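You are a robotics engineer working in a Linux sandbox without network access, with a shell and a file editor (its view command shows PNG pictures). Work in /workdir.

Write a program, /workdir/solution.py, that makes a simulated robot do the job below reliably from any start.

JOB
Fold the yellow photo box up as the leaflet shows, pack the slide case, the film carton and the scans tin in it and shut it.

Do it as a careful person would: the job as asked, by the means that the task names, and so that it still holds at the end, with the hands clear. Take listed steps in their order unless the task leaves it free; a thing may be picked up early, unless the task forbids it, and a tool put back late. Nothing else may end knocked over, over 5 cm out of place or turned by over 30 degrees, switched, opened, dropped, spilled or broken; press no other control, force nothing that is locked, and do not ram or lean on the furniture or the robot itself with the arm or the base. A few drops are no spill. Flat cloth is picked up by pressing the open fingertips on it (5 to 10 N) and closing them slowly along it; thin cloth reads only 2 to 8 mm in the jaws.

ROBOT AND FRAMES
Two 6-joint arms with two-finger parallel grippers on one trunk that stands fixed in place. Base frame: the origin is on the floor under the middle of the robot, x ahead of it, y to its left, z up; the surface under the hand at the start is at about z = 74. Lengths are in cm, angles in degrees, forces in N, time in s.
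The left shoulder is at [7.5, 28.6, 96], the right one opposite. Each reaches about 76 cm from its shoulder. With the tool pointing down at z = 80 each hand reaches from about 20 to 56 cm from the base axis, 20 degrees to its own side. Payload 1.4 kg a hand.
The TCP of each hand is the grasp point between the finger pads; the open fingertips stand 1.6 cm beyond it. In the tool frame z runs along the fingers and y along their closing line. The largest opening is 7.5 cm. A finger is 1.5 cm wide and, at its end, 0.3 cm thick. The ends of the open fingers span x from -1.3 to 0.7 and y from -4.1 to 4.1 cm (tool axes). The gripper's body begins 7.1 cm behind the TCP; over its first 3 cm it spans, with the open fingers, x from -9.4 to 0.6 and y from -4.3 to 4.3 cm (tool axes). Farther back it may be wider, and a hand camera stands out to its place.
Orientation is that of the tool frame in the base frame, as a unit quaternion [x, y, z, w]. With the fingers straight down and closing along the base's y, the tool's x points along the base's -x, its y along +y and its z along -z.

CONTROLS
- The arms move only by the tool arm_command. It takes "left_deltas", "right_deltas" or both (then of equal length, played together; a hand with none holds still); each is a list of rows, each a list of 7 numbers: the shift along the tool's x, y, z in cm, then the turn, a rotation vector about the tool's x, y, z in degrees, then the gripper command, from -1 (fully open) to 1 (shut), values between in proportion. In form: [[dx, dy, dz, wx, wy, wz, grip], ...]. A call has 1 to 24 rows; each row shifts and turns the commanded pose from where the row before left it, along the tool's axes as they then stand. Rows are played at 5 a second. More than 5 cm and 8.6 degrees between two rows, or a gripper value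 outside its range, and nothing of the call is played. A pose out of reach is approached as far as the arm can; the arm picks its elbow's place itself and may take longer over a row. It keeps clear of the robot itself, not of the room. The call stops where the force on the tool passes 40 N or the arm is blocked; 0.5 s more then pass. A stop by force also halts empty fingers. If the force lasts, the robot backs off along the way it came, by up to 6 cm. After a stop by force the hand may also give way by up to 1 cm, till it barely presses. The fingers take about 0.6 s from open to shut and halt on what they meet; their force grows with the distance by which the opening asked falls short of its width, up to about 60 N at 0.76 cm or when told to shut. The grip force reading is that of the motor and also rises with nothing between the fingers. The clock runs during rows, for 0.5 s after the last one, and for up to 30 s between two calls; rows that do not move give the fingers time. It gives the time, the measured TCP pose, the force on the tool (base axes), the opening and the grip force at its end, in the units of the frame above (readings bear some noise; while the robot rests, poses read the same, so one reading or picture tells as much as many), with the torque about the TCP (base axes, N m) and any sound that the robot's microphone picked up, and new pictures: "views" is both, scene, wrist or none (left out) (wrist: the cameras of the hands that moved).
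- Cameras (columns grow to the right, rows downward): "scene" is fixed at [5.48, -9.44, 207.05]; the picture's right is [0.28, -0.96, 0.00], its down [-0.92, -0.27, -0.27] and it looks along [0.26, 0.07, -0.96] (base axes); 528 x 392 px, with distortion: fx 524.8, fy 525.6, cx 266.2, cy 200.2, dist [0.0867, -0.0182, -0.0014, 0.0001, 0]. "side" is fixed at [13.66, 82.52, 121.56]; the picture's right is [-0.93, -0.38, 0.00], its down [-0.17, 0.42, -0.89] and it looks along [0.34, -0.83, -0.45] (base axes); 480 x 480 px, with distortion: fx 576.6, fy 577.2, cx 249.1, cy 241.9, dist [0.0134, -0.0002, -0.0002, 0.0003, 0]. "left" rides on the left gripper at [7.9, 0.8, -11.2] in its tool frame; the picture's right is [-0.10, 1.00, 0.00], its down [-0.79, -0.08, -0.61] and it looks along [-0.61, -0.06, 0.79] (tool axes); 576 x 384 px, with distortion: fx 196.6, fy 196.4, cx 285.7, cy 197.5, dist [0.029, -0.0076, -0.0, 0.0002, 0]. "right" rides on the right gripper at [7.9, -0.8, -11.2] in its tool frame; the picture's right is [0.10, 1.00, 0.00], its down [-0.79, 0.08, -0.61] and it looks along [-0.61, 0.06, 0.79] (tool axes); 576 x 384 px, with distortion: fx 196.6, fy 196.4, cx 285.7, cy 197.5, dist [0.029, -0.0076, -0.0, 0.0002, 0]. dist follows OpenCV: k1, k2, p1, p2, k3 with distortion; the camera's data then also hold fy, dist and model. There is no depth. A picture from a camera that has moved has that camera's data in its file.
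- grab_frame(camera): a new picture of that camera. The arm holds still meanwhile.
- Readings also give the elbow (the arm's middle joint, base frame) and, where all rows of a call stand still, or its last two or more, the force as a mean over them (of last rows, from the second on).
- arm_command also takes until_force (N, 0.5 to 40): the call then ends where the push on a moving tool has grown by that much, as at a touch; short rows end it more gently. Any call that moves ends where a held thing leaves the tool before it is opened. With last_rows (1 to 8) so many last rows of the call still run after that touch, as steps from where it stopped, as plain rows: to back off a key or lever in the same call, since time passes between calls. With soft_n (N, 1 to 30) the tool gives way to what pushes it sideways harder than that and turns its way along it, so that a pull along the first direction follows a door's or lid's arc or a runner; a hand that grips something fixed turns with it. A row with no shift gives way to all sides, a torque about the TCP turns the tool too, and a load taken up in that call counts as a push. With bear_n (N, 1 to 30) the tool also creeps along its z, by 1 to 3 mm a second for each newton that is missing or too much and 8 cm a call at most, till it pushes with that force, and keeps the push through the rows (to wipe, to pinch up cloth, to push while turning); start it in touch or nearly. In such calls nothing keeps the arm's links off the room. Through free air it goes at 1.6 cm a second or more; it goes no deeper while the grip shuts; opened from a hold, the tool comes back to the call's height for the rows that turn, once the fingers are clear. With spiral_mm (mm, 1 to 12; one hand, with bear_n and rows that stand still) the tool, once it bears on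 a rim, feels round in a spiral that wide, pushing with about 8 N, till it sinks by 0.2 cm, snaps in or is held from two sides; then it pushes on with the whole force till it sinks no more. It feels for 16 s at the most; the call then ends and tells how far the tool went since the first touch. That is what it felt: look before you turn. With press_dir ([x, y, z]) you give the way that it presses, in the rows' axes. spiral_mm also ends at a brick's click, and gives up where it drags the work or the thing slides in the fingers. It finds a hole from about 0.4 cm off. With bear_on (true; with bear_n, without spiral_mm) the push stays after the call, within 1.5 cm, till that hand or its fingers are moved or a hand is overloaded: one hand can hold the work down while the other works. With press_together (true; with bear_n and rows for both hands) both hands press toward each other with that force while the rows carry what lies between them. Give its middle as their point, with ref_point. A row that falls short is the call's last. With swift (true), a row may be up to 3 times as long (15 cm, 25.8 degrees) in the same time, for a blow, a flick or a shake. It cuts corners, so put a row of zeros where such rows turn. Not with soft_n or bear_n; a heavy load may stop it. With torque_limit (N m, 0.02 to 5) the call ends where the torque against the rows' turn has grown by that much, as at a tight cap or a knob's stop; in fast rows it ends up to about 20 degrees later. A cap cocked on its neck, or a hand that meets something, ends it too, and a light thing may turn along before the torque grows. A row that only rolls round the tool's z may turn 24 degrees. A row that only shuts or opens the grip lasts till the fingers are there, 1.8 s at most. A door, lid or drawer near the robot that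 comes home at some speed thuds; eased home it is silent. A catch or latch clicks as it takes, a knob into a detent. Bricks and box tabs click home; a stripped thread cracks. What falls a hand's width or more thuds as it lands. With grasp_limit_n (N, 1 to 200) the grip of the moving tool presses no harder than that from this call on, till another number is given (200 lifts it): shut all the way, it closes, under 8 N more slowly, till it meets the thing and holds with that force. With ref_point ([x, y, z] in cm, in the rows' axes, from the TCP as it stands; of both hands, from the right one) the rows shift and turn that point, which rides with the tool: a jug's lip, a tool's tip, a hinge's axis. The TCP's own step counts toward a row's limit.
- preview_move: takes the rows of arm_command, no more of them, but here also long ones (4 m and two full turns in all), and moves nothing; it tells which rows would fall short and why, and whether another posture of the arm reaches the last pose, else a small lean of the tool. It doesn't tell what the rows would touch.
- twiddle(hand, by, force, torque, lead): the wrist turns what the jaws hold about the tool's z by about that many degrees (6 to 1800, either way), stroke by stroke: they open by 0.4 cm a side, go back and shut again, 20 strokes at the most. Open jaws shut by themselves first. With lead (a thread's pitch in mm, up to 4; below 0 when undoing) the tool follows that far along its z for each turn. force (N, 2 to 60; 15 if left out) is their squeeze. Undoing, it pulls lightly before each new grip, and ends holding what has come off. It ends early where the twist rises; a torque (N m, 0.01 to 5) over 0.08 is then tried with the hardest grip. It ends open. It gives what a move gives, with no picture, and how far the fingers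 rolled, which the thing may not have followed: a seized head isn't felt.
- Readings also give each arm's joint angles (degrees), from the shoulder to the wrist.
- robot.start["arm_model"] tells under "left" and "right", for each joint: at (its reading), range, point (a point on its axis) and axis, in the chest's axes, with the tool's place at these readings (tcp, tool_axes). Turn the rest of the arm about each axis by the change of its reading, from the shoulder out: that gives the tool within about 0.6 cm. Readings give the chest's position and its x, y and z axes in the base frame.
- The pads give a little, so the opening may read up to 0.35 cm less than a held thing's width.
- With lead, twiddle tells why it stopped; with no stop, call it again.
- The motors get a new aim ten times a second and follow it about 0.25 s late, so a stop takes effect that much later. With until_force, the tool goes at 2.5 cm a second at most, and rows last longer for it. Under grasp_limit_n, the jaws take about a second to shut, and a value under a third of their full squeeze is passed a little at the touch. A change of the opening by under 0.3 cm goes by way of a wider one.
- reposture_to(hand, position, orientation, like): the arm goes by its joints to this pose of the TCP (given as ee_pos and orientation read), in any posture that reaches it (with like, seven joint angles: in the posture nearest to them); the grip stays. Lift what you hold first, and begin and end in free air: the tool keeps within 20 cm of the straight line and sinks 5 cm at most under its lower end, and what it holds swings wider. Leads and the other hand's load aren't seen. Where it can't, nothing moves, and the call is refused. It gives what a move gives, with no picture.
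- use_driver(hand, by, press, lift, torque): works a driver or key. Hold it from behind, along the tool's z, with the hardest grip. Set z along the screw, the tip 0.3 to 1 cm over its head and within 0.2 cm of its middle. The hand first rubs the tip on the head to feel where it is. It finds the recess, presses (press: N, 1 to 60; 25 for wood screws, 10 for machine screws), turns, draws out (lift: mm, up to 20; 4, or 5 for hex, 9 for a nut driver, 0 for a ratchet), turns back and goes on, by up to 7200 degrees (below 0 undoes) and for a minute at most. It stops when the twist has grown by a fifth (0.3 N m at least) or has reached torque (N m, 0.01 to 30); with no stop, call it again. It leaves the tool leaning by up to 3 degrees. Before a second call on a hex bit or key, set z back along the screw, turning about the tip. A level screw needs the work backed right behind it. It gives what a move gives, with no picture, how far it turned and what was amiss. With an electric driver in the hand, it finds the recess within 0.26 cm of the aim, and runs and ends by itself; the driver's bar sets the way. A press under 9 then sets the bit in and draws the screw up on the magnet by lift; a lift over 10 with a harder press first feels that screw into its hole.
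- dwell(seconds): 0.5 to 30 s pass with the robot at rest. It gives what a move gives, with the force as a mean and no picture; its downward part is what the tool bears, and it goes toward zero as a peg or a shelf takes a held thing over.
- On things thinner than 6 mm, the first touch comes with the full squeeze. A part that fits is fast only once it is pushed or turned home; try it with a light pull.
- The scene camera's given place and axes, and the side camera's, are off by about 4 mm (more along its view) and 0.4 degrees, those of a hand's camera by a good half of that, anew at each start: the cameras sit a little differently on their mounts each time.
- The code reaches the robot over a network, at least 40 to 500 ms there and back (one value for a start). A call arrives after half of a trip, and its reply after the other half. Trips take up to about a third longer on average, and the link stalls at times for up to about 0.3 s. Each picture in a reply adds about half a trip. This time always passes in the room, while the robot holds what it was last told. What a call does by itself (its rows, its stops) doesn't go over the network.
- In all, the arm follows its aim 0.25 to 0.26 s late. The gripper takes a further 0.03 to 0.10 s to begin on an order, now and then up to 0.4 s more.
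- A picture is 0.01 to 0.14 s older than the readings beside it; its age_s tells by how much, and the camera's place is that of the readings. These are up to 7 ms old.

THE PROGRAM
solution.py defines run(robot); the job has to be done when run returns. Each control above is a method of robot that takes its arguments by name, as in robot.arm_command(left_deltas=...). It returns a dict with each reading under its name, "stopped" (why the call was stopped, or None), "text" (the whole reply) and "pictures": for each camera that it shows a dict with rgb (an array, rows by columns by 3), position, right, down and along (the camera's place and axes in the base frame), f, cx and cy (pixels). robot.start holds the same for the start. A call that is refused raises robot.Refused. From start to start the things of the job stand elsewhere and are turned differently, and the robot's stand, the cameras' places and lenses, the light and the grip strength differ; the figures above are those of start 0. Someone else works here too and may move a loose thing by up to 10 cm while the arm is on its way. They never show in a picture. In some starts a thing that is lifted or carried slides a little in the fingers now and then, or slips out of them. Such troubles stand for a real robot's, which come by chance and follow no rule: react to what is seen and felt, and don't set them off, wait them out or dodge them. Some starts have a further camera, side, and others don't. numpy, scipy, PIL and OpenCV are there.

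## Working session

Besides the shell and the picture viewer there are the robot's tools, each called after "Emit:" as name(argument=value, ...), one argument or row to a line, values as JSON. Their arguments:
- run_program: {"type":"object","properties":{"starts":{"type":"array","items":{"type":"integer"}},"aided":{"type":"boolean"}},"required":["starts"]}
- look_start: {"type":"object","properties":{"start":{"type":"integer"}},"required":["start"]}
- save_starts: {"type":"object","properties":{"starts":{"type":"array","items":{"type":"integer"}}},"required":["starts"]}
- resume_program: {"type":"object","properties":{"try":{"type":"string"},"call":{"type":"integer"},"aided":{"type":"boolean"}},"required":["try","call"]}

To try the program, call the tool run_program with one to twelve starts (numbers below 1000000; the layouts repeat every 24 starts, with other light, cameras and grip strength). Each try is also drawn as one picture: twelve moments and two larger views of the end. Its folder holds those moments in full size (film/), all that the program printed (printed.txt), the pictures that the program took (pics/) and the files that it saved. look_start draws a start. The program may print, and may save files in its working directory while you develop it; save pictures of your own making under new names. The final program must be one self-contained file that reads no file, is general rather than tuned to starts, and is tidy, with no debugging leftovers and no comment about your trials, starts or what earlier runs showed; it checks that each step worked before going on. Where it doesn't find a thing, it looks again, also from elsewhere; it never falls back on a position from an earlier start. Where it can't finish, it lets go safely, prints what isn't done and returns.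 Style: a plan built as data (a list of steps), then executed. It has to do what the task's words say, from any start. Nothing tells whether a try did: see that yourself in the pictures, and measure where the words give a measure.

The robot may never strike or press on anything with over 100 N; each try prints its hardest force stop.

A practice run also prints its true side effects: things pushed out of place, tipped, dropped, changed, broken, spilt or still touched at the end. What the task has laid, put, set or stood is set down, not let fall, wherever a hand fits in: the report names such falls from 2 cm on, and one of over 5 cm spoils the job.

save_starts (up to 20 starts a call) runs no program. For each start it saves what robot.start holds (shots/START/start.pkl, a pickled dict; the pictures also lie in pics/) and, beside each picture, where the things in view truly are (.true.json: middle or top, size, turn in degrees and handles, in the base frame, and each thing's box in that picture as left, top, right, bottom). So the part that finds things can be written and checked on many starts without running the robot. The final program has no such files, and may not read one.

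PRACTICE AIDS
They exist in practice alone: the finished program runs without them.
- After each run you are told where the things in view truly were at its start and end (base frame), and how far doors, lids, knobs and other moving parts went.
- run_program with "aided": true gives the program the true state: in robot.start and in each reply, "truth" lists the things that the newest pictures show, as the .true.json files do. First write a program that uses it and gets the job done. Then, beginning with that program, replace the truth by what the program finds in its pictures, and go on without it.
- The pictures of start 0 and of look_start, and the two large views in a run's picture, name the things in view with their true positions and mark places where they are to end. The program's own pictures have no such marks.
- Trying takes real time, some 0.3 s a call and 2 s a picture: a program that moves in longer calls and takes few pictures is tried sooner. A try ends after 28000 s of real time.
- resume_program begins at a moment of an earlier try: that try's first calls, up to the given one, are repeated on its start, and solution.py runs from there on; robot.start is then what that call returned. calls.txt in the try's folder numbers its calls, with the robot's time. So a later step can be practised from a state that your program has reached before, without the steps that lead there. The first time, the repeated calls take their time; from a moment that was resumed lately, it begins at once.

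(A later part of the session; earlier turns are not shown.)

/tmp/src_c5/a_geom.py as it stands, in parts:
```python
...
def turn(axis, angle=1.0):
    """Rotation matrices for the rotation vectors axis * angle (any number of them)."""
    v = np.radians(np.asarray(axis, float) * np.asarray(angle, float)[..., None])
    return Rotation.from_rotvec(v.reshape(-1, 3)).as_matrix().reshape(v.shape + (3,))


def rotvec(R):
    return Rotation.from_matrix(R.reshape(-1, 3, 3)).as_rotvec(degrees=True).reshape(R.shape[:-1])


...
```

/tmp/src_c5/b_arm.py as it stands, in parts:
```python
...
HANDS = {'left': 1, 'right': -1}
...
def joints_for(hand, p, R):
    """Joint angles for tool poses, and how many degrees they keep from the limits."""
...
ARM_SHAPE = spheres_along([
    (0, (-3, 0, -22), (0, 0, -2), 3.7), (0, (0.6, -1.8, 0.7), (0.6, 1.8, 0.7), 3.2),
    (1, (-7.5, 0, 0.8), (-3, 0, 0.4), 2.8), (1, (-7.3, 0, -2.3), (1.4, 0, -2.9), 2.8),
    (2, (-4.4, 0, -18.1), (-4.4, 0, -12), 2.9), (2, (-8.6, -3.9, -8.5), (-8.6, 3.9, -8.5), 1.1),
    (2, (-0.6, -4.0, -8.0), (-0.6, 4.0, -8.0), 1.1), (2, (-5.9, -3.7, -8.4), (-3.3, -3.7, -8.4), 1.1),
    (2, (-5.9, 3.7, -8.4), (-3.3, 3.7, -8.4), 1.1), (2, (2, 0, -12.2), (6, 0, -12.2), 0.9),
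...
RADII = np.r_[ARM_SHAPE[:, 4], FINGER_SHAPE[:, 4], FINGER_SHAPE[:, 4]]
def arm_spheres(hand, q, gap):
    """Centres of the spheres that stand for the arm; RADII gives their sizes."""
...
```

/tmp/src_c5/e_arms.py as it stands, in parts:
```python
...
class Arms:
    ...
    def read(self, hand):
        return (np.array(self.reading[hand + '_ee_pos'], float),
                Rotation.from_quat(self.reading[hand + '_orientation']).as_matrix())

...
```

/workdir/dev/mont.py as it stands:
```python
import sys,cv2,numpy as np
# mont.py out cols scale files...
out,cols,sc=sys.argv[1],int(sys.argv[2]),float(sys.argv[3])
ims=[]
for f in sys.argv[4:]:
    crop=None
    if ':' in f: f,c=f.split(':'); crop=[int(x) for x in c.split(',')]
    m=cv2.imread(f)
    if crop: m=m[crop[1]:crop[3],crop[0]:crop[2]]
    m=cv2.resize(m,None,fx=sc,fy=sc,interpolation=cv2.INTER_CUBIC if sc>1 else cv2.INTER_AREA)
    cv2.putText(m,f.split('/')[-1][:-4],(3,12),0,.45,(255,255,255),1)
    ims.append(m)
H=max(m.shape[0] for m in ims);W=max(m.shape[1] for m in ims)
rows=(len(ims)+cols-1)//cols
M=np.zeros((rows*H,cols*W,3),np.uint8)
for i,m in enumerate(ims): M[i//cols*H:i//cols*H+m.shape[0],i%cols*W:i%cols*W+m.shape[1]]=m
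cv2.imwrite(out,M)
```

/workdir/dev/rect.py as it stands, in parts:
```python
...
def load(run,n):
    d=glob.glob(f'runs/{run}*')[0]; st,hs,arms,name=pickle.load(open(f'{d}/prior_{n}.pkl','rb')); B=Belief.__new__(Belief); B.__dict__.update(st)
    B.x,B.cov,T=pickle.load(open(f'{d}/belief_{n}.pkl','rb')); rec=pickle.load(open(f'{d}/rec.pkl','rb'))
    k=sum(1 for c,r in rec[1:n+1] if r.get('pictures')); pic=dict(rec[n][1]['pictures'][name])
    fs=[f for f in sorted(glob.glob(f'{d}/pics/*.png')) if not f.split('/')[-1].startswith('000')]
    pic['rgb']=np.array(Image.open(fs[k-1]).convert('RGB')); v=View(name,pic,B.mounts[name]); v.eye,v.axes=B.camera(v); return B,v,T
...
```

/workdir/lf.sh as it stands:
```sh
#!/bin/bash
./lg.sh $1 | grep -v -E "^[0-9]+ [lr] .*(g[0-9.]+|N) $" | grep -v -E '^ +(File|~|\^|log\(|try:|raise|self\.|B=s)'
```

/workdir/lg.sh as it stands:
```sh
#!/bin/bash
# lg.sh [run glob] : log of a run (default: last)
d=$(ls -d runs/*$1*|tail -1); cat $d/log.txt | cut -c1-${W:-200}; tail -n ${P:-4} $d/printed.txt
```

Emit:
resume_program(
  try="038_start21",
  call=183,
  aided=true,
)

```text
start 21: the program ran to its end; ended at 697 s after 178 calls; force stops 1, the hardest at 45 N; side effects: none; picture: runs/044_start21/film.png
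truly, at the start (base frame, cm): yellow photo box middle [35.6, 9.2, 74.1], turned 19.0 degrees; slide case middle [28.1, -32.3, 75.1], turned -27.0 degrees; yellow photo box inside top [35.5, 9.4, 74.3], turned 19.0 degrees; film carton middle [49.0, -25.3, 75.9], turned -38.0 degrees; scans tin middle [33.6, -20.2, 74.9], turned 90.0 degrees; yellow photo box left side middle [24.9, 5.6, 74.1], turned to -0.0 degrees (shut 90.0, open 0.0); yellow photo box left front ear middle [28.2, -4.1, 74.1], turned to -0.0 degrees (shut 90.0, open 0.0); yellow photo box front wall middle [38.9, -0.5, 74.1], turned to -0.0 degrees (shut 90.0, open 0.0); yellow photo box left back ear middle [21.6, 15.3, 74.1], turned to 0.0 degrees (shut 90.0, open 0.0); yellow photo box wall top middle [39.9, -3.3, 74.1], turned to -0.0 degrees (shut 90.0, open 0.0); yellow photo box inner wall middle [40.9, -6.1, 74.1], turned to -0.0 degrees (shut 90.0, open 0.0); yellow photo box back wall middle [32.2, 19.0, 74.1], turned to -0.0 degrees (shut 90.0, open 0.0); yellow photo box right side middle [46.3, 12.9, 74.1], turned to -0.0 degrees (shut 90.0, open 0.0); yellow photo box right front ear middle [49.6, 3.2, 74.1], turned to -0.0 degrees (shut 90.0, open 0.0); yellow photo box left lid wing middle [19.3, 25.3, 74.1], turned to 0.0 degrees (shut 90.0, open 0.0); yellow photo box lid middle [29.1, 28.3, 74.1], turned to 0.0 degrees (shut 90.0, open 0.0)
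truly, at the end (base frame, cm): yellow photo box middle [36.8, 5.3, 74.1], turned 5.0 degrees; slide case middle [28.1, -32.3, 75.1], turned -27.0 degrees; yellow photo box inside top [36.7, 5.5, 74.3], turned 5.0 degrees; film carton middle [49.0, -25.3, 75.9], turned -38.0 degrees; yellow photo box wall top middle [37.4, -2.0, 79.5], turned to 89.1 degrees (shut 90.0, open 0.0); yellow photo box left back ear middle [30.4, 11.8, 76.8], turned to 93.9 degrees (shut 90.0, open 0.0); yellow photo box right back ear middle [41.8, 13.3, 76.8], turned to 86.0 degrees (shut 90.0, open 0.0); yellow photo box back wall middle [35.8, 15.5, 74.9], turned to 16.6 degrees (shut 90.0, open 0.0); yellow photo box inner wall middle [37.4, -1.6, 76.8], turned to 90.1 degrees (shut 90.0, open 0.0); yellow photo box front wall middle [37.5, -2.4, 76.8], turned to 89.5 degrees (shut 90.0, open 0.0); yellow photo box right front ear middle [43.2, -1.5, 76.8], turned to 89.6 degrees (shut 90.0, open 0.0); yellow photo box left front ear middle [31.7, -2.6, 76.8], turned to 89.6 degrees (shut 90.0, open 0.0); yellow photo box left side middle [28.1, 4.5, 76.8], turned to 89.2 degrees (shut 90.0, open 0.0); yellow photo box right side middle [45.4, 6.1, 76.8], turned to 89.2 degrees (shut 90.0, open 0.0); yellow photo box lid middle [34.9, 24.8, 77.7], turned to -0.3 degrees (shut 90.0, open 0.0); yellow photo box left lid wing middle [26.6, 23.8, 79.7], turned to 84.9 degrees (shut 90.0, open 0.0)
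truly, parts that move: yellow photo box left side turns from 90 (shut) to 0 (open) degrees: -0 at the start, -0 to 92 on the way, 89.2 at the end; yellow photo box left front ear turns from 90 (shut) to 0 (open) degrees: -0 at the start, -0 to 93.5 on the way, 89.6 at the end; yellow photo box front wall turns from 90 (shut) to 0 (open) degrees: -0 at the start, -0 to 90.6 on the way, 89.5 at the end; yellow photo box left back ear turns from 90 (shut) to 0 (open) degrees: 0 at the start, 0 to 116.9 on the way, 93.9 at the end; yellow photo box wall top turns from 90 (shut) to 0 (open) degrees: -0 at the start, -0 to 89.9 on the way, 89.1 at the end; yellow photo box inner wall turns from 90 (shut) to 0 (open) degrees: -0 at the start, -0 to 109.9 on the way, 90.1 at the end; yellow photo box back wall turns from 90 (shut) to 0 (open) degrees: -0 at the start, -0.1 to 32 on the way, 16.6 at the end; yellow photo box right side turns from 90 (shut) to 0 (open) degrees: -0 at the start, -0 to 92 on the way, 89.2 at the end
```

```bash
cd /workdir; W=170 ./lg.sh | sed -n '1,/fold left wing/p' | tail -32; W=170 ./lf.sh | sed -n '/fold left wing/,/raise_back/p'; W=170 ./lg.sh | sed -n '/raise_back/,$p'
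```

```text
186 l [4.58 9.97 8.60] F[3.0 -1.1 -1.4] g7.5 
188 look left moved [0.1 0.1 0.3] play [-0.1 -0.0 -0.0 -0.0 0.1 -0.2] 159 LS:82>84(82) LFE:90>93(90) RFE:95>92(95) 
189 l [-0.02 3.85 7.29] F[0.0 -0.9 1.8] g7.5 
190 l [0.00 3.84 5.27] F[-0.0 0.8 1.8] g7.5 LS=85 LBE=96 FW=44
191 l [-0.05 2.34 4.85] F[-3.9 1.8 15.4] g7.5 LS=92 RS=92 LBE=115 RBE=110 B=37.9,5.9,-1
193 r a0.1 I[8.1 10.7] O[13.0 7.3] r-34 F[2.7 -0.8 0.6] g6.0 LBE=116 RBE=112 B=38.0,5.9,-1
194 look right moved [-0.0 -0.0 0.1] play [-0.0 0.0 0.2 0.2 -0.0 -0.1] 300 LS:82>82(92) LBE:95>95(116) RS:88>88(92) RBE:86>86(112) 
  plan 0.1/0.1s right [  0.   0.   0. 180.] [-0.0 2.2 4.8]
195 r a-0.1 I[7.6 7.6] O[12.5 4.2] r-35 F[0.7 0.3 1.4] g6.0 
196 r a-0.0 I[7.4 7.6] O[12.4 4.2] r-35 F[3.7 -0.1 0.9] g6.0 
197 r a-0.1 I[-3.4 4.9] O[2.0 4.2] r-8 F[1.7 2.3 4.8] g5.4 LBE=117 RBE=114 FW=90 WT=54 IW=56
198 r a-0.2 I[-3.3 4.2] O[0.9 3.8] r-4 F[2.4 1.5 4.1] g4.2 LFE=92 WT=60 IW=60
199 l [0.25 2.64 11.08] F[0.4 0.6 -0.9] g7.5 LS=88 RS=88 LFE=91 LBE=95 RBE=86 WT=61
200 r a-0.1 I[-3.4 3.1] O[0.3 3.1] r0 F[3.0 4.2 4.9] g3.7 LS=87 LFE=94 RFE=94 FW=91 WT=69 IW=65
201 r a0.0 I[-2.9 2.2] O[0.2 2.2] r1 F[1.0 1.8 5.3] g3.2 LS=88 LFE=93 RFE=93 FW=90 WT=78 IW=71
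202 r a0.1 I[-2.1 1.0] O[0.3 1.1] r0 F[1.0 0.5 3.5] g2.4 3N LS=89 RS=89 LFE=90 RFE=90 FW=89 WT=88 IW=76 B=37.9,6.0,-1
203 r a-0.1 I[-1.0 1.5] O[-0.1 1.6] r2 F[0.0 -0.4 0.5] g0.9 36N LS=88 RS=88 LBE=94 FW=90 WT=70 IW=110 BW=1 B=38.2,6.4,0,z74.4,t1
204 r a-0.3 I[-1.1 1.6] O[-0.1 1.7] r8 F[3.4 5.3 12.1] g1.0 39N WT=75 IW=105 BW=3 B=38.4,6.5,0,z74.5,t3
205 r a-0.3 I[-0.1 0.7] O[2.2 1.2] r13 F[2.1 1.7 -0.2] g2.3 RS=89 WT=74 BW=0 B=38.3,5.2,-1
206 r a-0.2 I[-1.0 0.6] O[4.9 2.2] r15 F[-4.4 -0.9 5.4] g6.0 RBE=85 B=38.2,5.4,-1
207 r a-0.1 I[-1.0 7.8] O[5.0 7.8] r-0 F[-4.2 -2.8 -0.6] g6.0 
208 look right moved [0.2 -0.5 -0.1] play [-0.0 0.0 -0.0 -0.2 -0.0 0.0] 334 
== lock_front t= 384.0
211 l a-0.1 I[-0.3 8.2] O[-0.3 8.2] r1 F[4.0 -3.7 -0.1] g0.0 12N 
212 look left moved [0.1 -0.2 -0.0] play [-0.0 0.1 0.1 0.1 -0.0 0.0] 242 RS:89>91(89) 
  plan 0.0/0.0s left [  0.   0.   0. 180.] None
213 l a-0.0 I[-0.4 6.4] O[-0.4 6.4] r0 F[1.6 -1.3 0.8] g0.0 12N 
214 l a0.0 I[-0.3 5.9] O[-0.3 5.9] r0 F[-1.6 0.6 15.8] g0.0 12N !heard: click, click LS=89 WT=81 IW=98
215 l a0.0 I[-0.4 5.8] O[-0.4 5.8] r0 F[1.9 -2.4 19.8] g0.0 12N WT=82 IW=97
216 l a0.1 I[-0.5 5.6] O[-0.5 5.6] r0 F[-1.3 1.0 24.2] g0.0 12N WT=89 IW=90
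217 l a-0.1 I[-0.6 7.8] O[-0.6 7.8] r-0 F[-0.2 0.8 -0.9] g0.0 12N WT=90 IW=89
== fold left wing 88 155 t= 399.1
== fold left wing 88 155 t= 399.1
220 look left moved [0.0 0.0 -0.1] play [-0.0 -0.0 -0.0 0.0 0.0 0.0] 214 
  plan 3.5/0.0s left [-1.5 18.   0.   0. ] None
223 l a0.3 I[0.2 0.4] O[4.9 0.3] r-2 F[2.9 1.4 26.4] g4.7 12N B=38.1,5.5,0
224 l a0.4 I[0.3 0.6] O[4.0 2.5] r27 F[-2.0 1.7 17.7] g4.2 14N LW=31
225 l a-0.1 I[0.3 2.6] O[7.8 2.5] r-0 F[0.5 -0.3 0.1] g7.5 LW=8
226 look left moved [-0.1 0.1 0.2] play [0.0 -0.0 -0.0 0.0 -0.0 0.0] 142 LW:15>4(8) 
229 l a0.2 I[-0.7 0.4] O[4.8 0.3] r-1 F[1.6 3.3 20.8] g5.5 13N B=38.0,5.4,0
230 l a0.5 I[-0.2 0.6] O[2.6 3.5] r46 F[-2.4 3.5 15.0] g4.0 13N LW=57 B=38.1,5.4,0
231 l a-0.0 I[-0.2 2.6] O[7.3 2.6] r-0 F[0.0 -0.6 -0.6] g7.5 LW=27 B=38.1,5.5,0
232 look left moved [0.0 -0.0 -0.1] play [-0.0 0.0 -0.0 0.0 0.1 0.0] 143 LW:32>28(27) 
234 l a-0.1 I[-2.8 0.7] O[4.7 0.7] r-0 F[3.3 1.0 7.6] g7.5 B=38.2,5.3,0
235 l a0.2 I[-1.5 0.5] O[3.9 0.6] r2 F[0.4 1.5 16.6] g5.4 7N LW=31
236 l a0.3 I[-1.4 0.4] O[-0.5 1.3] r45 F[-0.9 -4.6 24.4] g1.2 LW=127
237 l a-0.0 I[-1.2 2.5] O[6.3 2.5] r-0 F[0.3 -1.0 -0.7] g7.5 LW=65
238 look left moved [0.0 -0.2 0.1] play [-0.0 0.0 -0.0 0.0 0.1 0.0] 138 LW:70>68(65) 
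240 l a-0.0 I[-3.4 0.6] O[2.9 0.6] r-0 F[3.5 1.7 10.0] g6.3 B=38.2,5.2,0
241 l a0.3 I[-3.2 0.4] O[0.4 0.5] r1 F[0.5 0.1 18.6] g3.6 LW=88
242 l a0.2 I[-3.5 0.4] O[-2.8 1.1] r44 F[0.1 2.4 23.3] g1.0 27N LW=161
244 l a-0.1 I[-3.4 2.5] O[4.1 2.5] r-0 F[-0.1 -1.5 -0.5] g7.5 LW=96
245 look left moved [-0.0 -0.2 0.0] play [0.0 0.0 -0.0 0.1 0.0 0.0] 199 LW:70>92(96) 
== fold right wing 88 155 t= 461.5
249 look left moved [0.0 -0.1 0.1] play [-0.0 0.1 0.0 0.0 0.0 -0.1] 146 
  plan 0.0/0.1s left [  0.   0.   0. 180.] None
253 l a-0.1 I[0.1 0.4] O[2.5 1.6] r26 F[0.6 -0.1 12.2] g2.7 RW=8 B=38.2,5.3,0
255 look left moved [0.1 -0.1 0.1] play [-0.0 0.0 -0.0 -0.0 0.0 -0.0] 95 RW:15>6(8) 
260 l a-0.2 I[-0.9 0.3] O[4.6 0.1] r-2 F[-0.5 1.8 21.1] g5.5 13N B=38.3,5.3,0
261 l a-0.4 I[-1.5 -0.1] O[1.8 3.0] r43 F[1.0 4.3 19.0] g4.6 6N RW=57 B=38.2,5.3,0
262 l a0.0 I[-1.5 2.5] O[6.0 2.5] r0 F[0.1 -3.1 0.1] g7.5 RW=28
263 look left moved [-0.1 0.0 0.2] play [0.0 -0.0 0.1 -0.1 -0.0 0.0] 109 RW:33>29(28) 
267 l a-0.1 I[-2.5 0.4] O[4.2 0.5] r1 F[-1.0 1.1 18.0] g6.7 6N RW=30
268 l a0.0 I[-1.9 1.2] O[0.2 3.2] r43 F[-3.0 -3.3 5.1] g2.9 !stopped in row 12 (left hand): the force on the tool passed its limit at 45 N (the readings are from after th
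269 l a-0.2 I[-3.3 1.3] O[4.1 0.8] r-4 F[0.1 -3.3 0.8] g7.5 FLAP=1 RW=56 B=37.5,5.0,2
270 look left moved [-0.8 -0.2 2.0] play [0.0 0.0 0.0 -0.1 -0.1 0.0] 102 RW:70>59(56) 
271 l a0.1 I[-3.3 0.6] O[3.6 0.4] r-2 F[-0.6 5.1 8.8] g6.9 B=37.3,4.7,3
273 l a-0.0 I[-3.8 -0.2] O[0.2 -0.3] r-1 F[-3.4 1.3 37.1] g4.0 RW=72
274 l a0.0 I[-4.6 -0.1] O[-3.8 0.6] r42 F[0.1 7.7 17.2] g1.0 19N RW=154 B=36.9,4.7,3
275 l a-0.1 I[-4.6 -0.1] O[-3.8 0.6] r42 F[0.3 1.9 17.5] g1.0 12N B=36.9,4.7,4
276 l a0.0 I[-6.0 1.6] O[1.5 1.0] r-5 F[-0.6 -2.5 0.9] g7.5 RW=92 B=36.9,4.7,3
277 look left moved [-0.7 -0.3 1.1] play [0.0 0.0 0.1 -0.1 -0.0 0.0] 162 RW:70>98(92) 
== fold flap 45 108 t= 527.2
282 look left moved [0.2 -0.0 -0.1] play [-0.1 0.0 0.0 0.0 0.1 -0.1] 349 
  plan 0.6/0.0s left [-1.5 -9.   0.   0. ] None
285 l a-0.2 I[-0.2 0.4] O[4.7 0.2] r-2 F[-1.6 2.0 21.2] g4.8 16N B=36.9,4.9,3
286 l a-0.2 I[0.2 0.5] O[3.8 2.4] r27 F[0.0 5.3 14.3] g4.1 14N IW=90 FLAP=31 B=36.9,4.8,3
287 l a0.3 I[0.3 2.6] O[7.8 2.7] r0 F[-2.5 -0.2 -0.2] g7.5 FLAP=9 B=36.9,4.7,3
288 look left moved [0.1 -0.1 -0.1] play [-0.0 0.0 0.0 -0.0 0.0 -0.0] 252 FLAP:15>9(9) 
291 l a-0.1 I[-1.1 0.5] O[4.7 0.3] r-2 F[2.3 2.2 15.2] g5.9 10N B=36.9,5.0,3
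292 l a-0.2 I[-1.4 0.3] O[2.1 3.7] r44 F[1.7 2.1 27.6] g4.8 7N FLAP=71
293 l a-0.1 I[-1.3 2.4] O[6.2 2.5] r0 F[-0.3 0.2 -0.6] g7.5 FLAP=32 B=36.9,4.5,4
294 look left moved [0.0 -0.3 0.2] play [-0.0 0.0 -0.0 0.0 0.0 -0.0] 271 
298 l a-0.2 I[-2.8 0.4] O[4.1 0.4] r0 F[-0.1 1.1 21.1] g6.8 10N FLAP=34 B=36.9,4.6,4
299 l a-0.2 I[-3.0 0.3] O[-0.1 3.1] r45 F[2.9 -1.6 26.3] g4.0 FLAP=111
300 l a0.1 I[-2.9 2.4] O[4.6 2.4] r0 F[0.6 0.3 -1.1] g7.5 FLAP=58
301 look left moved [-0.0 0.1 -0.0] play [0.0 -0.0 -0.0 0.0 -0.1 0.0] 290 FLAP:55>59(58) 
== raise_back t= 566.0
== raise_back t= 566.0
303 r [-15.25 -46.56 21.20] F[-0.3 0.1 -0.4] g0.1 
305 r [2.23 -3.18 0.53] F[3.6 0.6 8.5] g0.1 
306 r [2.16 -3.19 0.36] F[2.6 -1.1 17.8] g0.1 
308 l a-6.6 I[14.6 7.3] O[14.3 6.9] r-27 F[-0.2 0.5 -1.3] g3.5 
309 look left moved [-0.1 -0.1 0.1] play [0.1 0.1 0.1 0.1 -0.4 -0.1] 474 LID:-0>3(-0) LS:89>97(89) LW:96>90(96) 
  plan 5.3/0.4s left [ 0. -8. -8. 90.] [2.2 -3.1 0.4]
310 l a-6.4 I[13.5 5.3] O[13.2 5.0] r-28 F[-0.1 0.8 1.6] g3.5 
311 l a-7.0 I[11.6 1.7] O[11.3 1.4] r-28 F[-0.6 0.4 1.4] g3.5 LW=95
312 l a-8.2 I[11.5 1.6] O[11.5 1.6] r-28 F[-0.1 2.5 2.7] g0.3 14N LW=84 B=36.9,4.6,3
313 l a-8.3 I[10.1 5.6] O[10.1 5.6] r-15 F[1.4 -0.5 -5.5] g0.3 12N LID=-2 LW=85 B=36.8,4.5,4,z74.3,t1
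314 l a-8.5 I[6.3 9.4] O[6.3 9.4] r1 F[-0.7 1.5 -4.6] g0.3 12N RBE=86 LID=-1 B=36.7,4.5,5
315 l a-8.7 I[1.9 11.1] O[2.0 11.1] r19 F[-1.2 4.3 -2.1] g0.3 12N RBE=88 LID=-4 B=36.7,4.4,5
316 l a-8.7 I[1.0 11.2] O[1.0 11.2] r24 F[-2.0 6.1 -0.9] g0.3 12N !left hand out of reach, approached as far as the arm can: row 2 (row 2: the arm would meet the other ar
317 l a-8.7 I[1.0 11.2] O[1.0 11.2] r25 F[-1.4 2.0 1.6] g0.3 12N B=36.6,4.4,5
318 l a-8.8 I[6.2 8.7] O[6.2 8.6] r1 F[-1.0 1.9 6.7] g0.4 12N RBE=86 LID=17
319 l a-5.6 I[4.4 9.1] O[4.3 8.5] r-3 F[-0.1 0.3 -0.6] g3.5 BW=32 LID=1
320 l a-6.0 I[1.9 15.2] O[1.7 14.6] r-3 F[1.0 0.9 -0.8] g3.5 
321 look left moved [-0.3 0.1 -0.1] play [0.3 -0.0 -0.0 0.1 -0.1 -0.5] 225 BW:50>28(32) LID:5>4(1) LW:96>95(85) 
322 r [2.98 -2.60 7.87] F[1.7 0.2 -1.4] g0.1 
== shut t= 611.6
323 r [2.68 -2.79 7.96] F[0.4 -0.8 -2.0] g0.1 
325 r [-0.18 -7.28 5.64] F[1.3 -1.8 3.4] g0.1 B=36.7,4.6,6
326 r [-0.10 -6.27 5.36] F[-2.6 -6.8 16.0] g0.1 LFE=91 RFE=91 WT=89 B=36.8,5.6,6
329 l a-0.2 I[18.2 16.3] O[18.2 16.3] r-38 F[-1.3 -0.5 -1.3] g0.0 44N B=36.8,5.8,6
330 look left moved [-0.1 0.2 0.4] play [0.3 -0.3 0.0 -0.4 -0.4 -0.7] 311 LID:1>-1(1) LW:85>80(85) RW:92>95(92) RBE:86>83(86) 
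  plan 2.2/0.0s left [  0.   8.   0. 270.] [-0.1 -6.3 5.3]
331 l a-0.2 I[14.0 7.4] O[14.0 7.4] r-38 F[-0.5 0.9 1.6] g0.0 45N LID=-2 FLAP=81
332 l a-0.1 I[6.5 8.8] O[6.5 8.8] r-40 F[2.6 0.9 -1.7] g0.0 44N BW=15 LID=-1
333 l a0.0 I[2.3 10.7] O[2.3 10.7] r-40 F[1.3 1.0 -1.9] g0.0 44N 
334 l a0.0 I[-2.1 10.6] O[-2.1 10.6] r-40 F[1.2 0.5 -1.2] g0.0 44N 
335 l a-0.1 I[-3.6 9.8] O[-3.6 9.8] r-40 F[0.3 -0.4 1.4] g0.0 45N B=36.8,5.9,6
336 l a-0.0 I[-4.2 9.0] O[-4.2 9.0] r-39 F[-0.6 0.5 0.1] g0.0 44N 
337 l a-0.0 I[-4.5 8.3] O[-4.5 8.3] r-38 F[-0.5 0.7 2.2] g0.0 45N 
338 l a0.0 I[-4.5 8.3] O[-4.5 8.3] r-38 F[-1.3 -0.2 1.0] g0.0 45N 
339 r [0.09 -11.63 8.34] F[-0.5 -0.2 -1.8] g0.1 LFE=90 RFE=90
341 l a-0.1 I[-4.8 7.4] O[-4.8 7.4] r-38 F[-0.1 -0.2 1.4] g0.0 44N 
343 r [0.03 -9.33 10.35] F[-0.4 0.8 1.5] g0.1 
344 r [-0.02 -7.22 8.29] F[-0.5 0.0 1.2] g0.1 
345 r [-0.06 -6.01 7.70] F[-1.7 -0.5 1.3] g0.1 
347 l a-0.0 I[-4.9 6.5] O[-4.9 6.5] r-37 F[0.3 0.4 2.2] g0.0 45N 
348 l a-0.1 I[-4.9 5.7] O[-4.9 5.7] r-37 F[-1.3 0.3 1.6] g0.0 44N 
350 r [-0.03 -9.05 9.45] F[-0.1 -0.4 -2.2] g0.1 
351 r [-0.10 -5.12 9.89] F[0.4 0.2 -0.9] g0.1 
352 l a-0.1 I[-4.8 4.6] O[-4.8 4.6] r-36 F[0.3 0.3 1.8] g0.0 44N 
353 r [0.09 -5.08 5.77] F[0.8 -3.6 14.2] g0.1 LID=0 B=36.8,5.7,6
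354 r [0.09 -5.08 5.78] F[0.5 -3.2 12.8] g0.1 
355 l a-0.0 I[-1.1 11.1] O[-1.1 11.1] r-38 F[0.5 0.4 -2.7] g0.0 45N 
356 l a-0.1 I[-1.1 11.3] O[-1.1 11.3] r-38 F[0.3 -0.5 -1.3] g0.0 45N BW=16 B=36.8,5.8,6
357 r [-0.01 -5.65 6.91] F[0.8 -0.3 -1.4] g0.1 BW=17 B=36.8,5.3,5
358 r [0.14 -4.46 14.64] F[1.0 -0.3 -1.1] g0.1 
359 l a-0.1 I[-1.1 11.3] O[-1.1 11.3] r-38 F[0.6 -0.7 -0.2] g0.0 45N 
```

```bash
cd /workdir && cat mo.sh; ls runs/044*/pics runs/044*/film; grep -n "" runs/044*/calls.txt | sed -n '298,320p' | cut -c1-150; python3 - <<'EOP'
import pickle,glob
rec=pickle.load(open(glob.glob('runs/044*/rec.pkl')[0],'rb'))
for (c,r) in rec:
    if 'would meet' in r.get('text',''): print(r['text'][:1800])
EOP
```

```text
#!/bin/bash
# mo.sh cam cols scale crop [first]
d=${D:-$(ls -d runs/*|tail -1)}; python3 dev/mont.py v/a.png $2 $3 $(for f in $d/pics/*$1.png; do echo $f${4:+:$4}; done | tail -n +${5:-2} | head -n ${6:-100})
runs/044_start21/film:
00_343s.png
01_361s.png
02_401s.png
03_423s.png
04_456s.png
05_480s.png
06_534s.png
07_564s.png
08_604s.png
09_637s.png
10_696s.png
11_697s.png

runs/044_start21/pics:
225_left.json
225_left.png
231_right.json
231_right.png
247_right.json
247_right.png
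251_left.json
251_left.png
260_left.json
260_left.png
266_left.json
266_left.png
273_left.json
273_left.png
279_left.json
279_left.png
287_left.json
287_left.png
291_left.json
291_left.png
297_left.json
297_left.png
306_left.json
306_left.png
313_left.json
313_left.png
321_left.json
321_left.png
326_left.json
326_left.png
333_left.json
333_left.png
339_left.json
339_left.png
347_left.json
347_left.png
355_left.json
355_left.png
368_left.json
368_left.png
377_left.json
377_left.png
390_right.json
390_right.png
394_right.json
394_right.png
397_right.json
397_right.png
409_right.json
409_right.png
410_scene.json
410_scene.png
298:298 557.5 s arm_command
299:299 560.8 s arm_command
300:300 564.0 s arm_command
301:301 564.1 s grab_frame
302:302 566.0 s arm_command
303:303 570.6 s arm_command
304:304 572.3 s reposture_to
305:305 573.7 s arm_command
306:306 575.7 s arm_command
307:307 577.1 s reposture_to
308:308 579.9 s arm_command
309:309 580.0 s grab_frame
310:310 581.5 s arm_command
311:311 582.7 s arm_command
312:312 586.0 s arm_command
313:313 587.9 s arm_command
314:314 589.3 s arm_command
315:315 590.7 s arm_command
316:316 591.8 s arm_command
317:317 604.4 s dwell
318:318 606.3 s arm_command
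319:319 607.7 s arm_command
320:320 609.5 s arm_command
time_s: 591.8
left_ee_pos: [27.79, 12.23, 86.95]
left_orientation: [0.681, 0.713, 0.145, -0.082]
left_contact_force: [-2.4, 6.0, -0.9]
left_wrist_torque: [0.2, 0.28, -0.13]
left_finger_gap: 0.33
left_grip_force: 12.0
left_joint angles: [52.7, 25.3, 0.0, 105.2, 61.8, 104.8, -33.0]
left_elbow: [14.0, 19.4, 119.9]
left hand out of reach, approached as far as the arm can: row 2 (row 2: the arm would meet the other arm; short by 1.0 cm and 3.0 degrees)
right_ee_pos: [40.06, 1.0, 75.94]
right_orientation: [0.845, -0.481, -0.229, -0.049]
right_contact_force: [0.6, -1.5, 18.1]
right_still pressing with: 17
right_wrist_torque: [-0.02, -0.04, 0.01]
right_finger_gap: 0.07
right_grip_force: 0.0
right_joint angles: [37.9, 60.6, 0.0, 63.9, 60.8, 63.4, -84.0]
right_elbow: [25.7, -14.62, 109.02]
left joints allow a turn about the tool's z of: [80.0, 0.0]
chest position: [-0.02, -0.0, 96.01]
chest axes: [[1.0, 0.0, 0.0002], [0.0, 1.0, 0.0], [-0.0002, 0.0, 1.0]]
stops so far: 1, the hardest at 45 N
```

View /workdir/runs/044_start21/film.png

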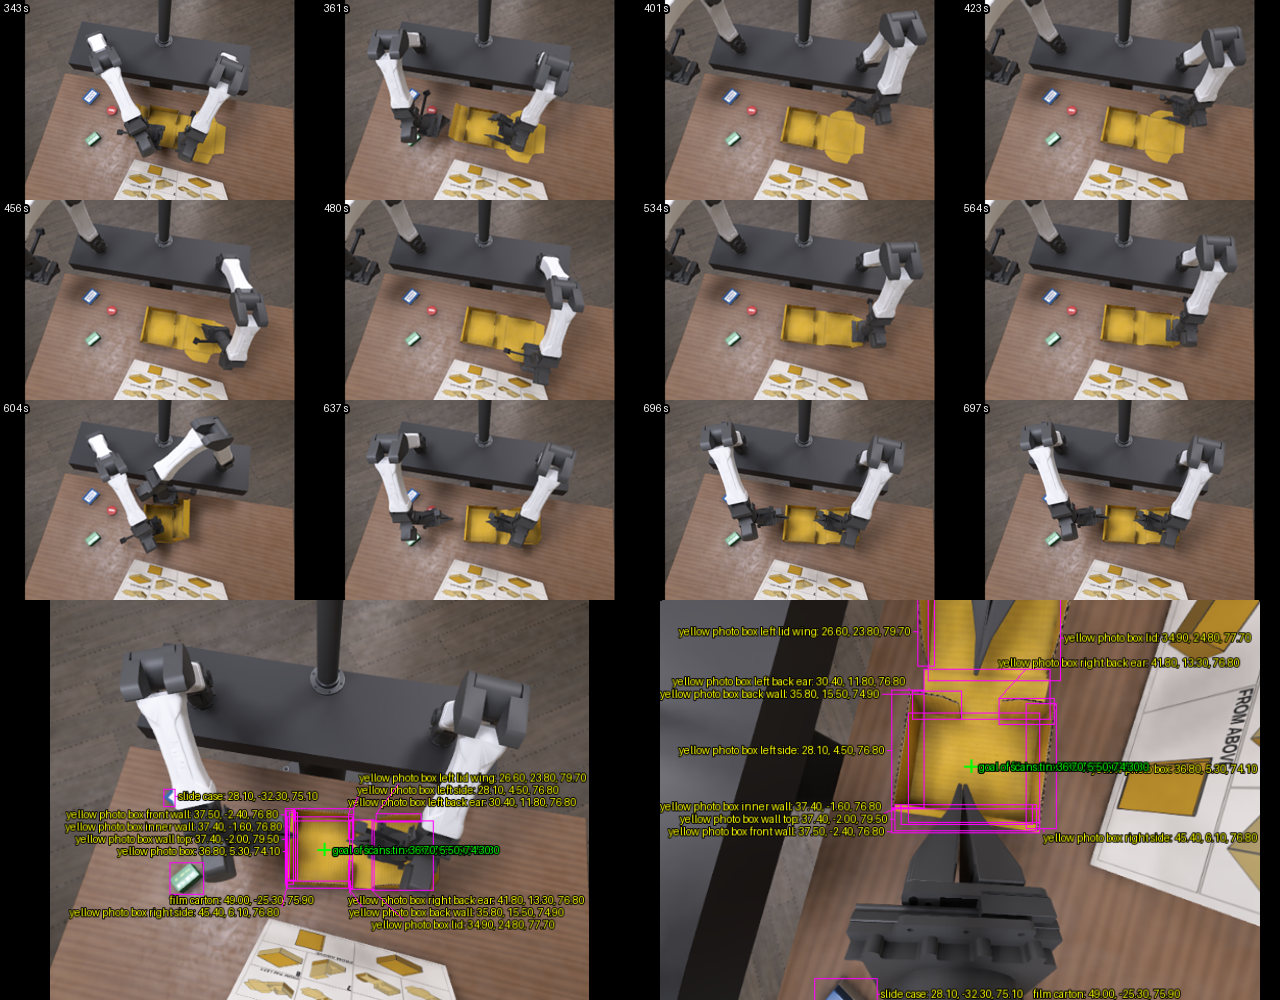

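```bash
cd /workdir && cat > /tmp/t3.py <<'EOP'
exec(open('dev/reach2.py').read().split("if __name__")[0])
import pickle
for f in sorted(glob.glob('runs/0[2-4]*/rec.pkl')):
  try: rec=pickle.load(open(f,'rb'))
  except Exception as e: continue
  for k,x in enumerate(rec):
    if not isinstance(x,tuple) or not isinstance(x[1],dict): continue
    c,r=x
    if 'would meet the other' in r.get('text',''):
        S={h:arm_spheres(h,joints_for(h,np.array(r[h+'_ee_pos']),Rotation.from_quat(r[h+'_orientation']).as_matrix())[0],r[h+'_finger_gap']) for h in HANDS}
        D=cdist(S['left'],S['right'])-RADII[:,None]-RADII
        i,j=np.unravel_index(D.argmin(),D.shape); print(f,k,'%.1f'%D.min(),i,j,S['left'][i],S['right'][j],[l[-60:] for l in r['text'].split('\n') if 'would meet' in l])
print(ARM_SHAPE)
EOP
python3 /tmp/t3.py; sed -n 1,62p dev/kin.py | tail -32
```

```text
runs/036_start69/rec.pkl 181 2.3 30 14 [ 42.   15.6 100.4] [41.8 10.6 96.7] ['m would meet the other arm; short by 0.5 cm and 1.0 degrees)']
runs/044_start21/rec.pkl 133 2.1 14 4 [ 31.3  -3.3 102. ] [ 38.   -5.1 107.1] ['m would meet the other arm; short by 1.0 cm and 3.0 degrees)']
[[  0.   -3.    0.  -22.    3.7]
 [  0.   -2.6   0.  -19.1   3.7]
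 [  0.   -2.1   0.  -16.3   3.7]
 [  0.   -1.7   0.  -13.4   3.7]
 [  0.   -1.3   0.  -10.6   3.7]
 [  0.   -0.9   0.   -7.7   3.7]
 [  0.   -0.4   0.   -4.9   3.7]
 [  0.    0.    0.   -2.    3.7]
 [  0.    0.6  -1.8   0.7   3.2]
 [  0.    0.6   0.    0.7   3.2]
 [  0.    0.6   1.8   0.7   3.2]
 [  1.   -7.5   0.    0.8   2.8]
 [  1.   -5.2   0.    0.6   2.8]
 [  1.   -3.    0.    0.4   2.8]
 [  1.   -7.3   0.   -2.3   2.8]
 [  1.   -4.4   0.   -2.5   2.8]
 [  1.   -1.5   0.   -2.7   2.8]
 [  1.    1.4   0.   -2.9   2.8]
 [  2.   -4.4   0.  -18.1   2.9]
 [  2.   -4.4   0.  -16.1   2.9]
 [  2.   -4.4   0.  -14.    2.9]
 [  2.   -4.4   0.  -12.    2.9]
 [  2.   -8.6  -3.9  -8.5   1.1]
 [  2.   -8.6  -1.3  -8.5   1.1]
 [  2.   -8.6   1.3  -8.5   1.1]
 [  2.   -8.6   3.9  -8.5   1.1]
 [  2.   -0.6  -4.   -8.    1.1]
 [  2.   -0.6  -1.3  -8.    1.1]
 [  2.   -0.6   1.3  -8.    1.1]
 [  2.   -0.6   4.   -8.    1.1]
 [  2.   -5.9  -3.7  -8.4   1.1]
 [  2.   -3.3  -3.7  -8.4   1.1]
 [  2.   -5.9   3.7  -8.4   1.1]
 [  2.   -3.3   3.7  -8.4   1.1]
 [  2.    2.    0.  -12.2   0.9]
 [  2.    4.    0.  -12.2   0.9]
 [  2.    6.    0.  -12.2   0.9]
 [  2.    8.6  -0.5 -12.1   1.7]
 [  2.    8.6   0.5 -12.1   1.7]]
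    b=np.degrees(np.arcsin(np.clip(-M[1,2],-1,1))); pitch=np.degrees(np.arctan2(M[0,2],M[2,2]))%360; c=np.degrees(np.arctan2(M[1,0],M[1,1]))
    r=np.hypot(w[0],w[1])-2-7.4*sind(pitch); z=w[2]-7.4*cosd(pitch)
    l1,l2=26.4,np.hypot(6,24.5); k=(r*r+z*z-l1*l1-l2*l2)/(2*l1*l2)
    e=np.degrees(np.arccos(np.clip(k,-1,1)))
    q2=np.degrees(np.arctan2(r,z)-np.arctan2(l2*sind(e),l1+l2*cosd(e))); q3=e+np.degrees(np.arctan2(6,24.5))
    q=np.array([-s*yaw,q2,q3,pitch-q2-q3,90-s*b,-s*c])
    m=min((q-LIM[:,0]).min(),(LIM[:,1]-q).min(),e-8 if k<1 else -8-100*(k-1))
    return q,m
def jac(h,q):
    p,R,P,A=fk(h,q,True)
    return np.vstack([np.cross(A,(p-P)/100).T,A.T])
def joints(r,h): return np.delete(np.array(r[h+'_joint angles']),2)
CAPS=[(0,(-3,0,-22),(0,0,-2),3.7),(0,(.6,-1.8,.7),(.6,1.8,.7),3.2),(1,(-7.5,0,.8),(-3,0,.4),2.8),(1,(-7.3,0,-2.3),(1.4,0,-2.9),2.8),
(2,(-4.4,0,-18.1),(-4.4,0,-12),2.85),(2,(-8.8,-4.2,-8.5),(-8.8,4.2,-8.5),.7),(2,(-.6,-4.4,-7.8),(-.6,4.4,-7.8),.6),
(2,(-8.8,-4,-8.5),(-.6,-4,-7.8),.7),(2,(-8.8,4,-8.5),(-.6,4,-7.8),.7),(2,(-2,0,-12.2),(9,0,-12.2),.5),(2,(8.9,-.5,-12.2),(8.9,.5,-12.2),1.3)]
FING=[((.5,.2,1.5),(.5,2.4,-6.4),.25),((-.7,.2,1.3),(-9.5,2.4,-6.2),.25),((-.7,.2,1.3),(-9.3,.2,-6.2),.25),((.5,.2,1.5),(.5,.2,-6.4),.2)]
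def capsules(h,p,R,g):
    q,_=ik(h,p,R); s=SIDE[h]; _,_,P,_=fk(h,q,True); R3=Rz(-s*q[0])@Ry(q[1]+q[2])
    F=[(R3,P[3]),(R3@Ry(q[3]),P[4]),(R,p)]; o=np.array([0,(1-g)*1.875,0])
    C=CAPS+[(2,(a+o)*[1,k,1],(b+o)*[1,k,1],r) for a,b,r in FING for k in (1,-1)]
    return np.array([F[l][0]@a+F[l][1] for l,a,b,r in C]),np.array([F[l][0]@b+F[l][1] for l,a,b,r in C]),np.array([c[3] for c in C])
def segd(a,b,c,d):
    u=b-a;v=d-c;w=a-c; uu=(u*u).sum(-1);vv=(v*v).sum(-1);uv=(u*v).sum(-1);uw=(u*w).sum(-1);vw=(v*w).sum(-1)
    s=np.clip((uv*vw-vv*uw)/(uu*vv-uv*uv+1e-9),0,1); t=np.clip((uv*s+vw)/(vv+1e-9),0,1); s=np.clip((uv*t-uw)/(uu+1e-9),0,1)
    return np.linalg.norm(w+s[...,None]*u-t[...,None]*v,axis=-1)
def arm_gap(A,B):
    D=segd(A[0][:,None],A[1][:,None],B[0][None],B[1][None])-A[2][:,None]-B[2]
    return D.min(),np.unravel_index(D.argmin(),D.shape)
def body_gap(A):
    P=A[0][:,None]+(A[1]-A[0])[:,None]*np.linspace(0,1,5)[:,None]
    q=np.stack([P[...,0]-16.2,np.abs(P[...,1])-43.7,np.abs(P[...,2]-82.7)-3.7],-1)
    return (np.linalg.norm(np.maximum(q,0),axis=-1)+np.minimum(q.max(-1),0)-A[2][:,None]).min()
```

```bash
cd /workdir && cat > /tmp/t3.py <<'EOP'
exec(open('dev/reach2.py').read().split("if __name__")[0])
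import pickle
for f in sorted(glob.glob('runs/0[2-4]*/rec.pkl')):
  try: rec=pickle.load(open(f,'rb'))
  except Exception as e: continue
  for k,x in enumerate(rec):
    if not isinstance(x,tuple) or not isinstance(x[1],dict): continue
    c,r=x
    if r.get('stopped') and 'limit' in r['stopped'] and k+1<len(rec):
        print(f,k,r['stopped'][:400])
        h='left' if 'left_deltas' in c[1] else 'right'
        # replay later rows from the measured pose
        p=np.array(r[h+'_ee_pos']); R=Rotation.from_quat(r[h+'_orientation']).as_matrix()
        for c2,r2 in rec[k+1:k+4]:
            if c2[0]=='reposture_to': break
            if h+'_deltas' in c2[1]:
                for row in c2[1][h+'_deltas']: p=p+R@row[:3]; R=R@turn(row[3:6])
                print('   diff',np.array(r2[h+'_ee_pos'])-p,rotvec(Rotation.from_quat(r2[h+'_orientation']).as_matrix()@R.T),r2[h+'_contact_force'])
EOP
python3 /tmp/t3.py | cut -c1-420 | tail -40
```

```text
   diff [ 0.1 -1.4  1.1] [-5.9 -0.8 -0.3] [-1.7, 0.0, 15.6]
   diff [-4.1 -2.2  4.8] [-10.5  11.9   0.2] [-3.1, -2.4, 18.0]
   diff [-0.6  0.3 -0.1] [1.  2.  0.5] [1.5, -0.3, -2.4]
runs/036_start69/rec.pkl 179 stopped in row 6 (left hand): the force on the tool passed its limit at 40 N (the readings are from after the stop); the commanded pose is now the measured one
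   diff [ 0.   0.7 -0.9] [ 2.3 -1.4 -1.9] [0.3, 2.8, -1.6]
   diff [-1.1  4.5 -0.9] [ 3.2  0.1 -1.9] [-3.6, 12.2, 0.1]
runs/037_start21/rec.pkl 76 stopped in row 7 (left hand): the force on the tool passed its limit at 40 N (the readings are from after the stop); the commanded pose is now the measured one
   diff [ 0.  -0.3 -0.1] [-0.8  0.4 -0.3] [-3.5, 5.1, 0.5]
   diff [-0.2 -0.3  0.1] [-0.9  0.6  0.3] [-3.3, 5.4, 0.3]
runs/037_start21/rec.pkl 179 stopped in row 2 (right hand): the force on the tool passed its limit at 41 N (the readings are from after the stop); the commanded pose is now the measured one
   diff [-0.3  2.9  4.2] [ 9.3  2.3 -1.3] [-1.7, -5.9, 15.0]
   diff [-0.2  3.7  4.2] [11.1  2.3 -1.4] [-1.3, -1.1, 11.5]
   diff [-0.1  5.   4.5] [14.5  2.2 -1.6] [1.0, 3.3, 15.3]
runs/037_start21/rec.pkl 180 stopped in row 6 (right hand): the force on the tool passed its limit at 51 N (the readings are from after the stop); the commanded pose is now the measured one
   diff [0.  0.8 0. ] [ 1.8  0.  -0.1] [-1.3, -1.1, 11.5]
   diff [0.2 2.1 0.3] [ 5.2 -0.2 -0.4] [1.0, 3.3, 15.3]
   diff [-0.1  1.7 -1. ] [ 4.   0.3 -0.8] [1.9, 2.8, 1.7]
runs/037_start45/rec.pkl 46 stopped in row 8 (left hand): the force on the tool passed its limit at 40 N (the readings are from after the stop); the commanded pose is now the measured one
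   diff [-0.1  0.1 -0.4] [ 0.1  1.1 -0. ] [-3.9, 2.7, 0.6]
   diff [-0.7  0.4 -0.5] [ 0.8  3.1 -1.1] [3.5, -1.0, -1.4]
runs/037_start69/rec.pkl 22 stopped in row 3 (left hand): the force on the tool passed its limit at 40 N (the readings are from after the stop); the commanded pose is now the measured one
   diff [-0.2  0.1 -0.2] [ 0.5  1.  -0.6] [1.9, -1.7, -1.5]
   diff [-0.3  0.3 -0. ] [0.3 0.6 0.7] [-2.9, 2.0, 0.6]
runs/037_start69/rec.pkl 56 stopped in row 4 (left hand): the force on the tool passed its limit at 40 N (the readings are from after the stop); the commanded pose is now the measured one
   diff [ 0.2 -0.  -0.2] [ 0.2 -0.9  0.6] [-4.0, 2.0, 0.8]
   diff [-0.6  0.2 -0.3] [ 0.6  1.5 -0.3] [4.0, -1.8, -1.3]
runs/037_start69/rec.pkl 176 stopped in row 2 (right hand): the force on the tool passed its limit at 44 N (the readings are from after the stop); the commanded pose is now the measured one
   diff [0.  2.5 4. ] [ 8.6  1.4 -1.1] [-1.6, -5.2, 15.0]
   diff [-0.   1.9  3.7] [ 6.8  1.5 -1.5] [2.3, -2.1, 12.5]
   diff [-0.2  2.3  3.5] [ 8.   1.8 -1.1] [0.3, -0.8, 2.0]
runs/037_start69/rec.pkl 177 stopped in row 6 (right hand): the force on the tool passed its limit at 50 N (the readings are from after the stop); the commanded pose is now the measured one
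   diff [-0.1 -0.6 -0.3] [-1.8  0.1 -0.4] [2.3, -2.1, 12.5]
   diff [-0.2 -0.2 -0.6] [-0.6  0.3 -0. ] [0.3, -0.8, 2.0]
   diff [-0.2  0.3 -1.2] [0.5 0.5 0.5] [1.0, 0.1, 0.0]
runs/038_start69/rec.pkl 57 stopped in row 5 (left hand): the force on the tool passed its limit at 40 N (the readings are from after the stop); the commanded pose is now the measured one
   diff [ 0.2 -0.1 -0.1] [ 0.2 -0.7  0.4] [-4.5, 1.3, 0.9]
   diff [-0.5  0.3 -0.2] [ 0.6  1.7 -0.7] [4.3, -1.9, -1.8]
runs/044_start21/rec.pkl 85 stopped in row 12 (left hand): the force on the tool passed its limit at 45 N (the readings are from after the stop); the commanded pose is now the measured one
   diff [-1.   0.  -1.3] [-0.   3.7  0.4] [-3.3, -0.1, 0.8]
   diff [-0.4 -0.1 -0.8] [-0.5  2.4  0.1] [5.1, 0.8, 8.8]
```

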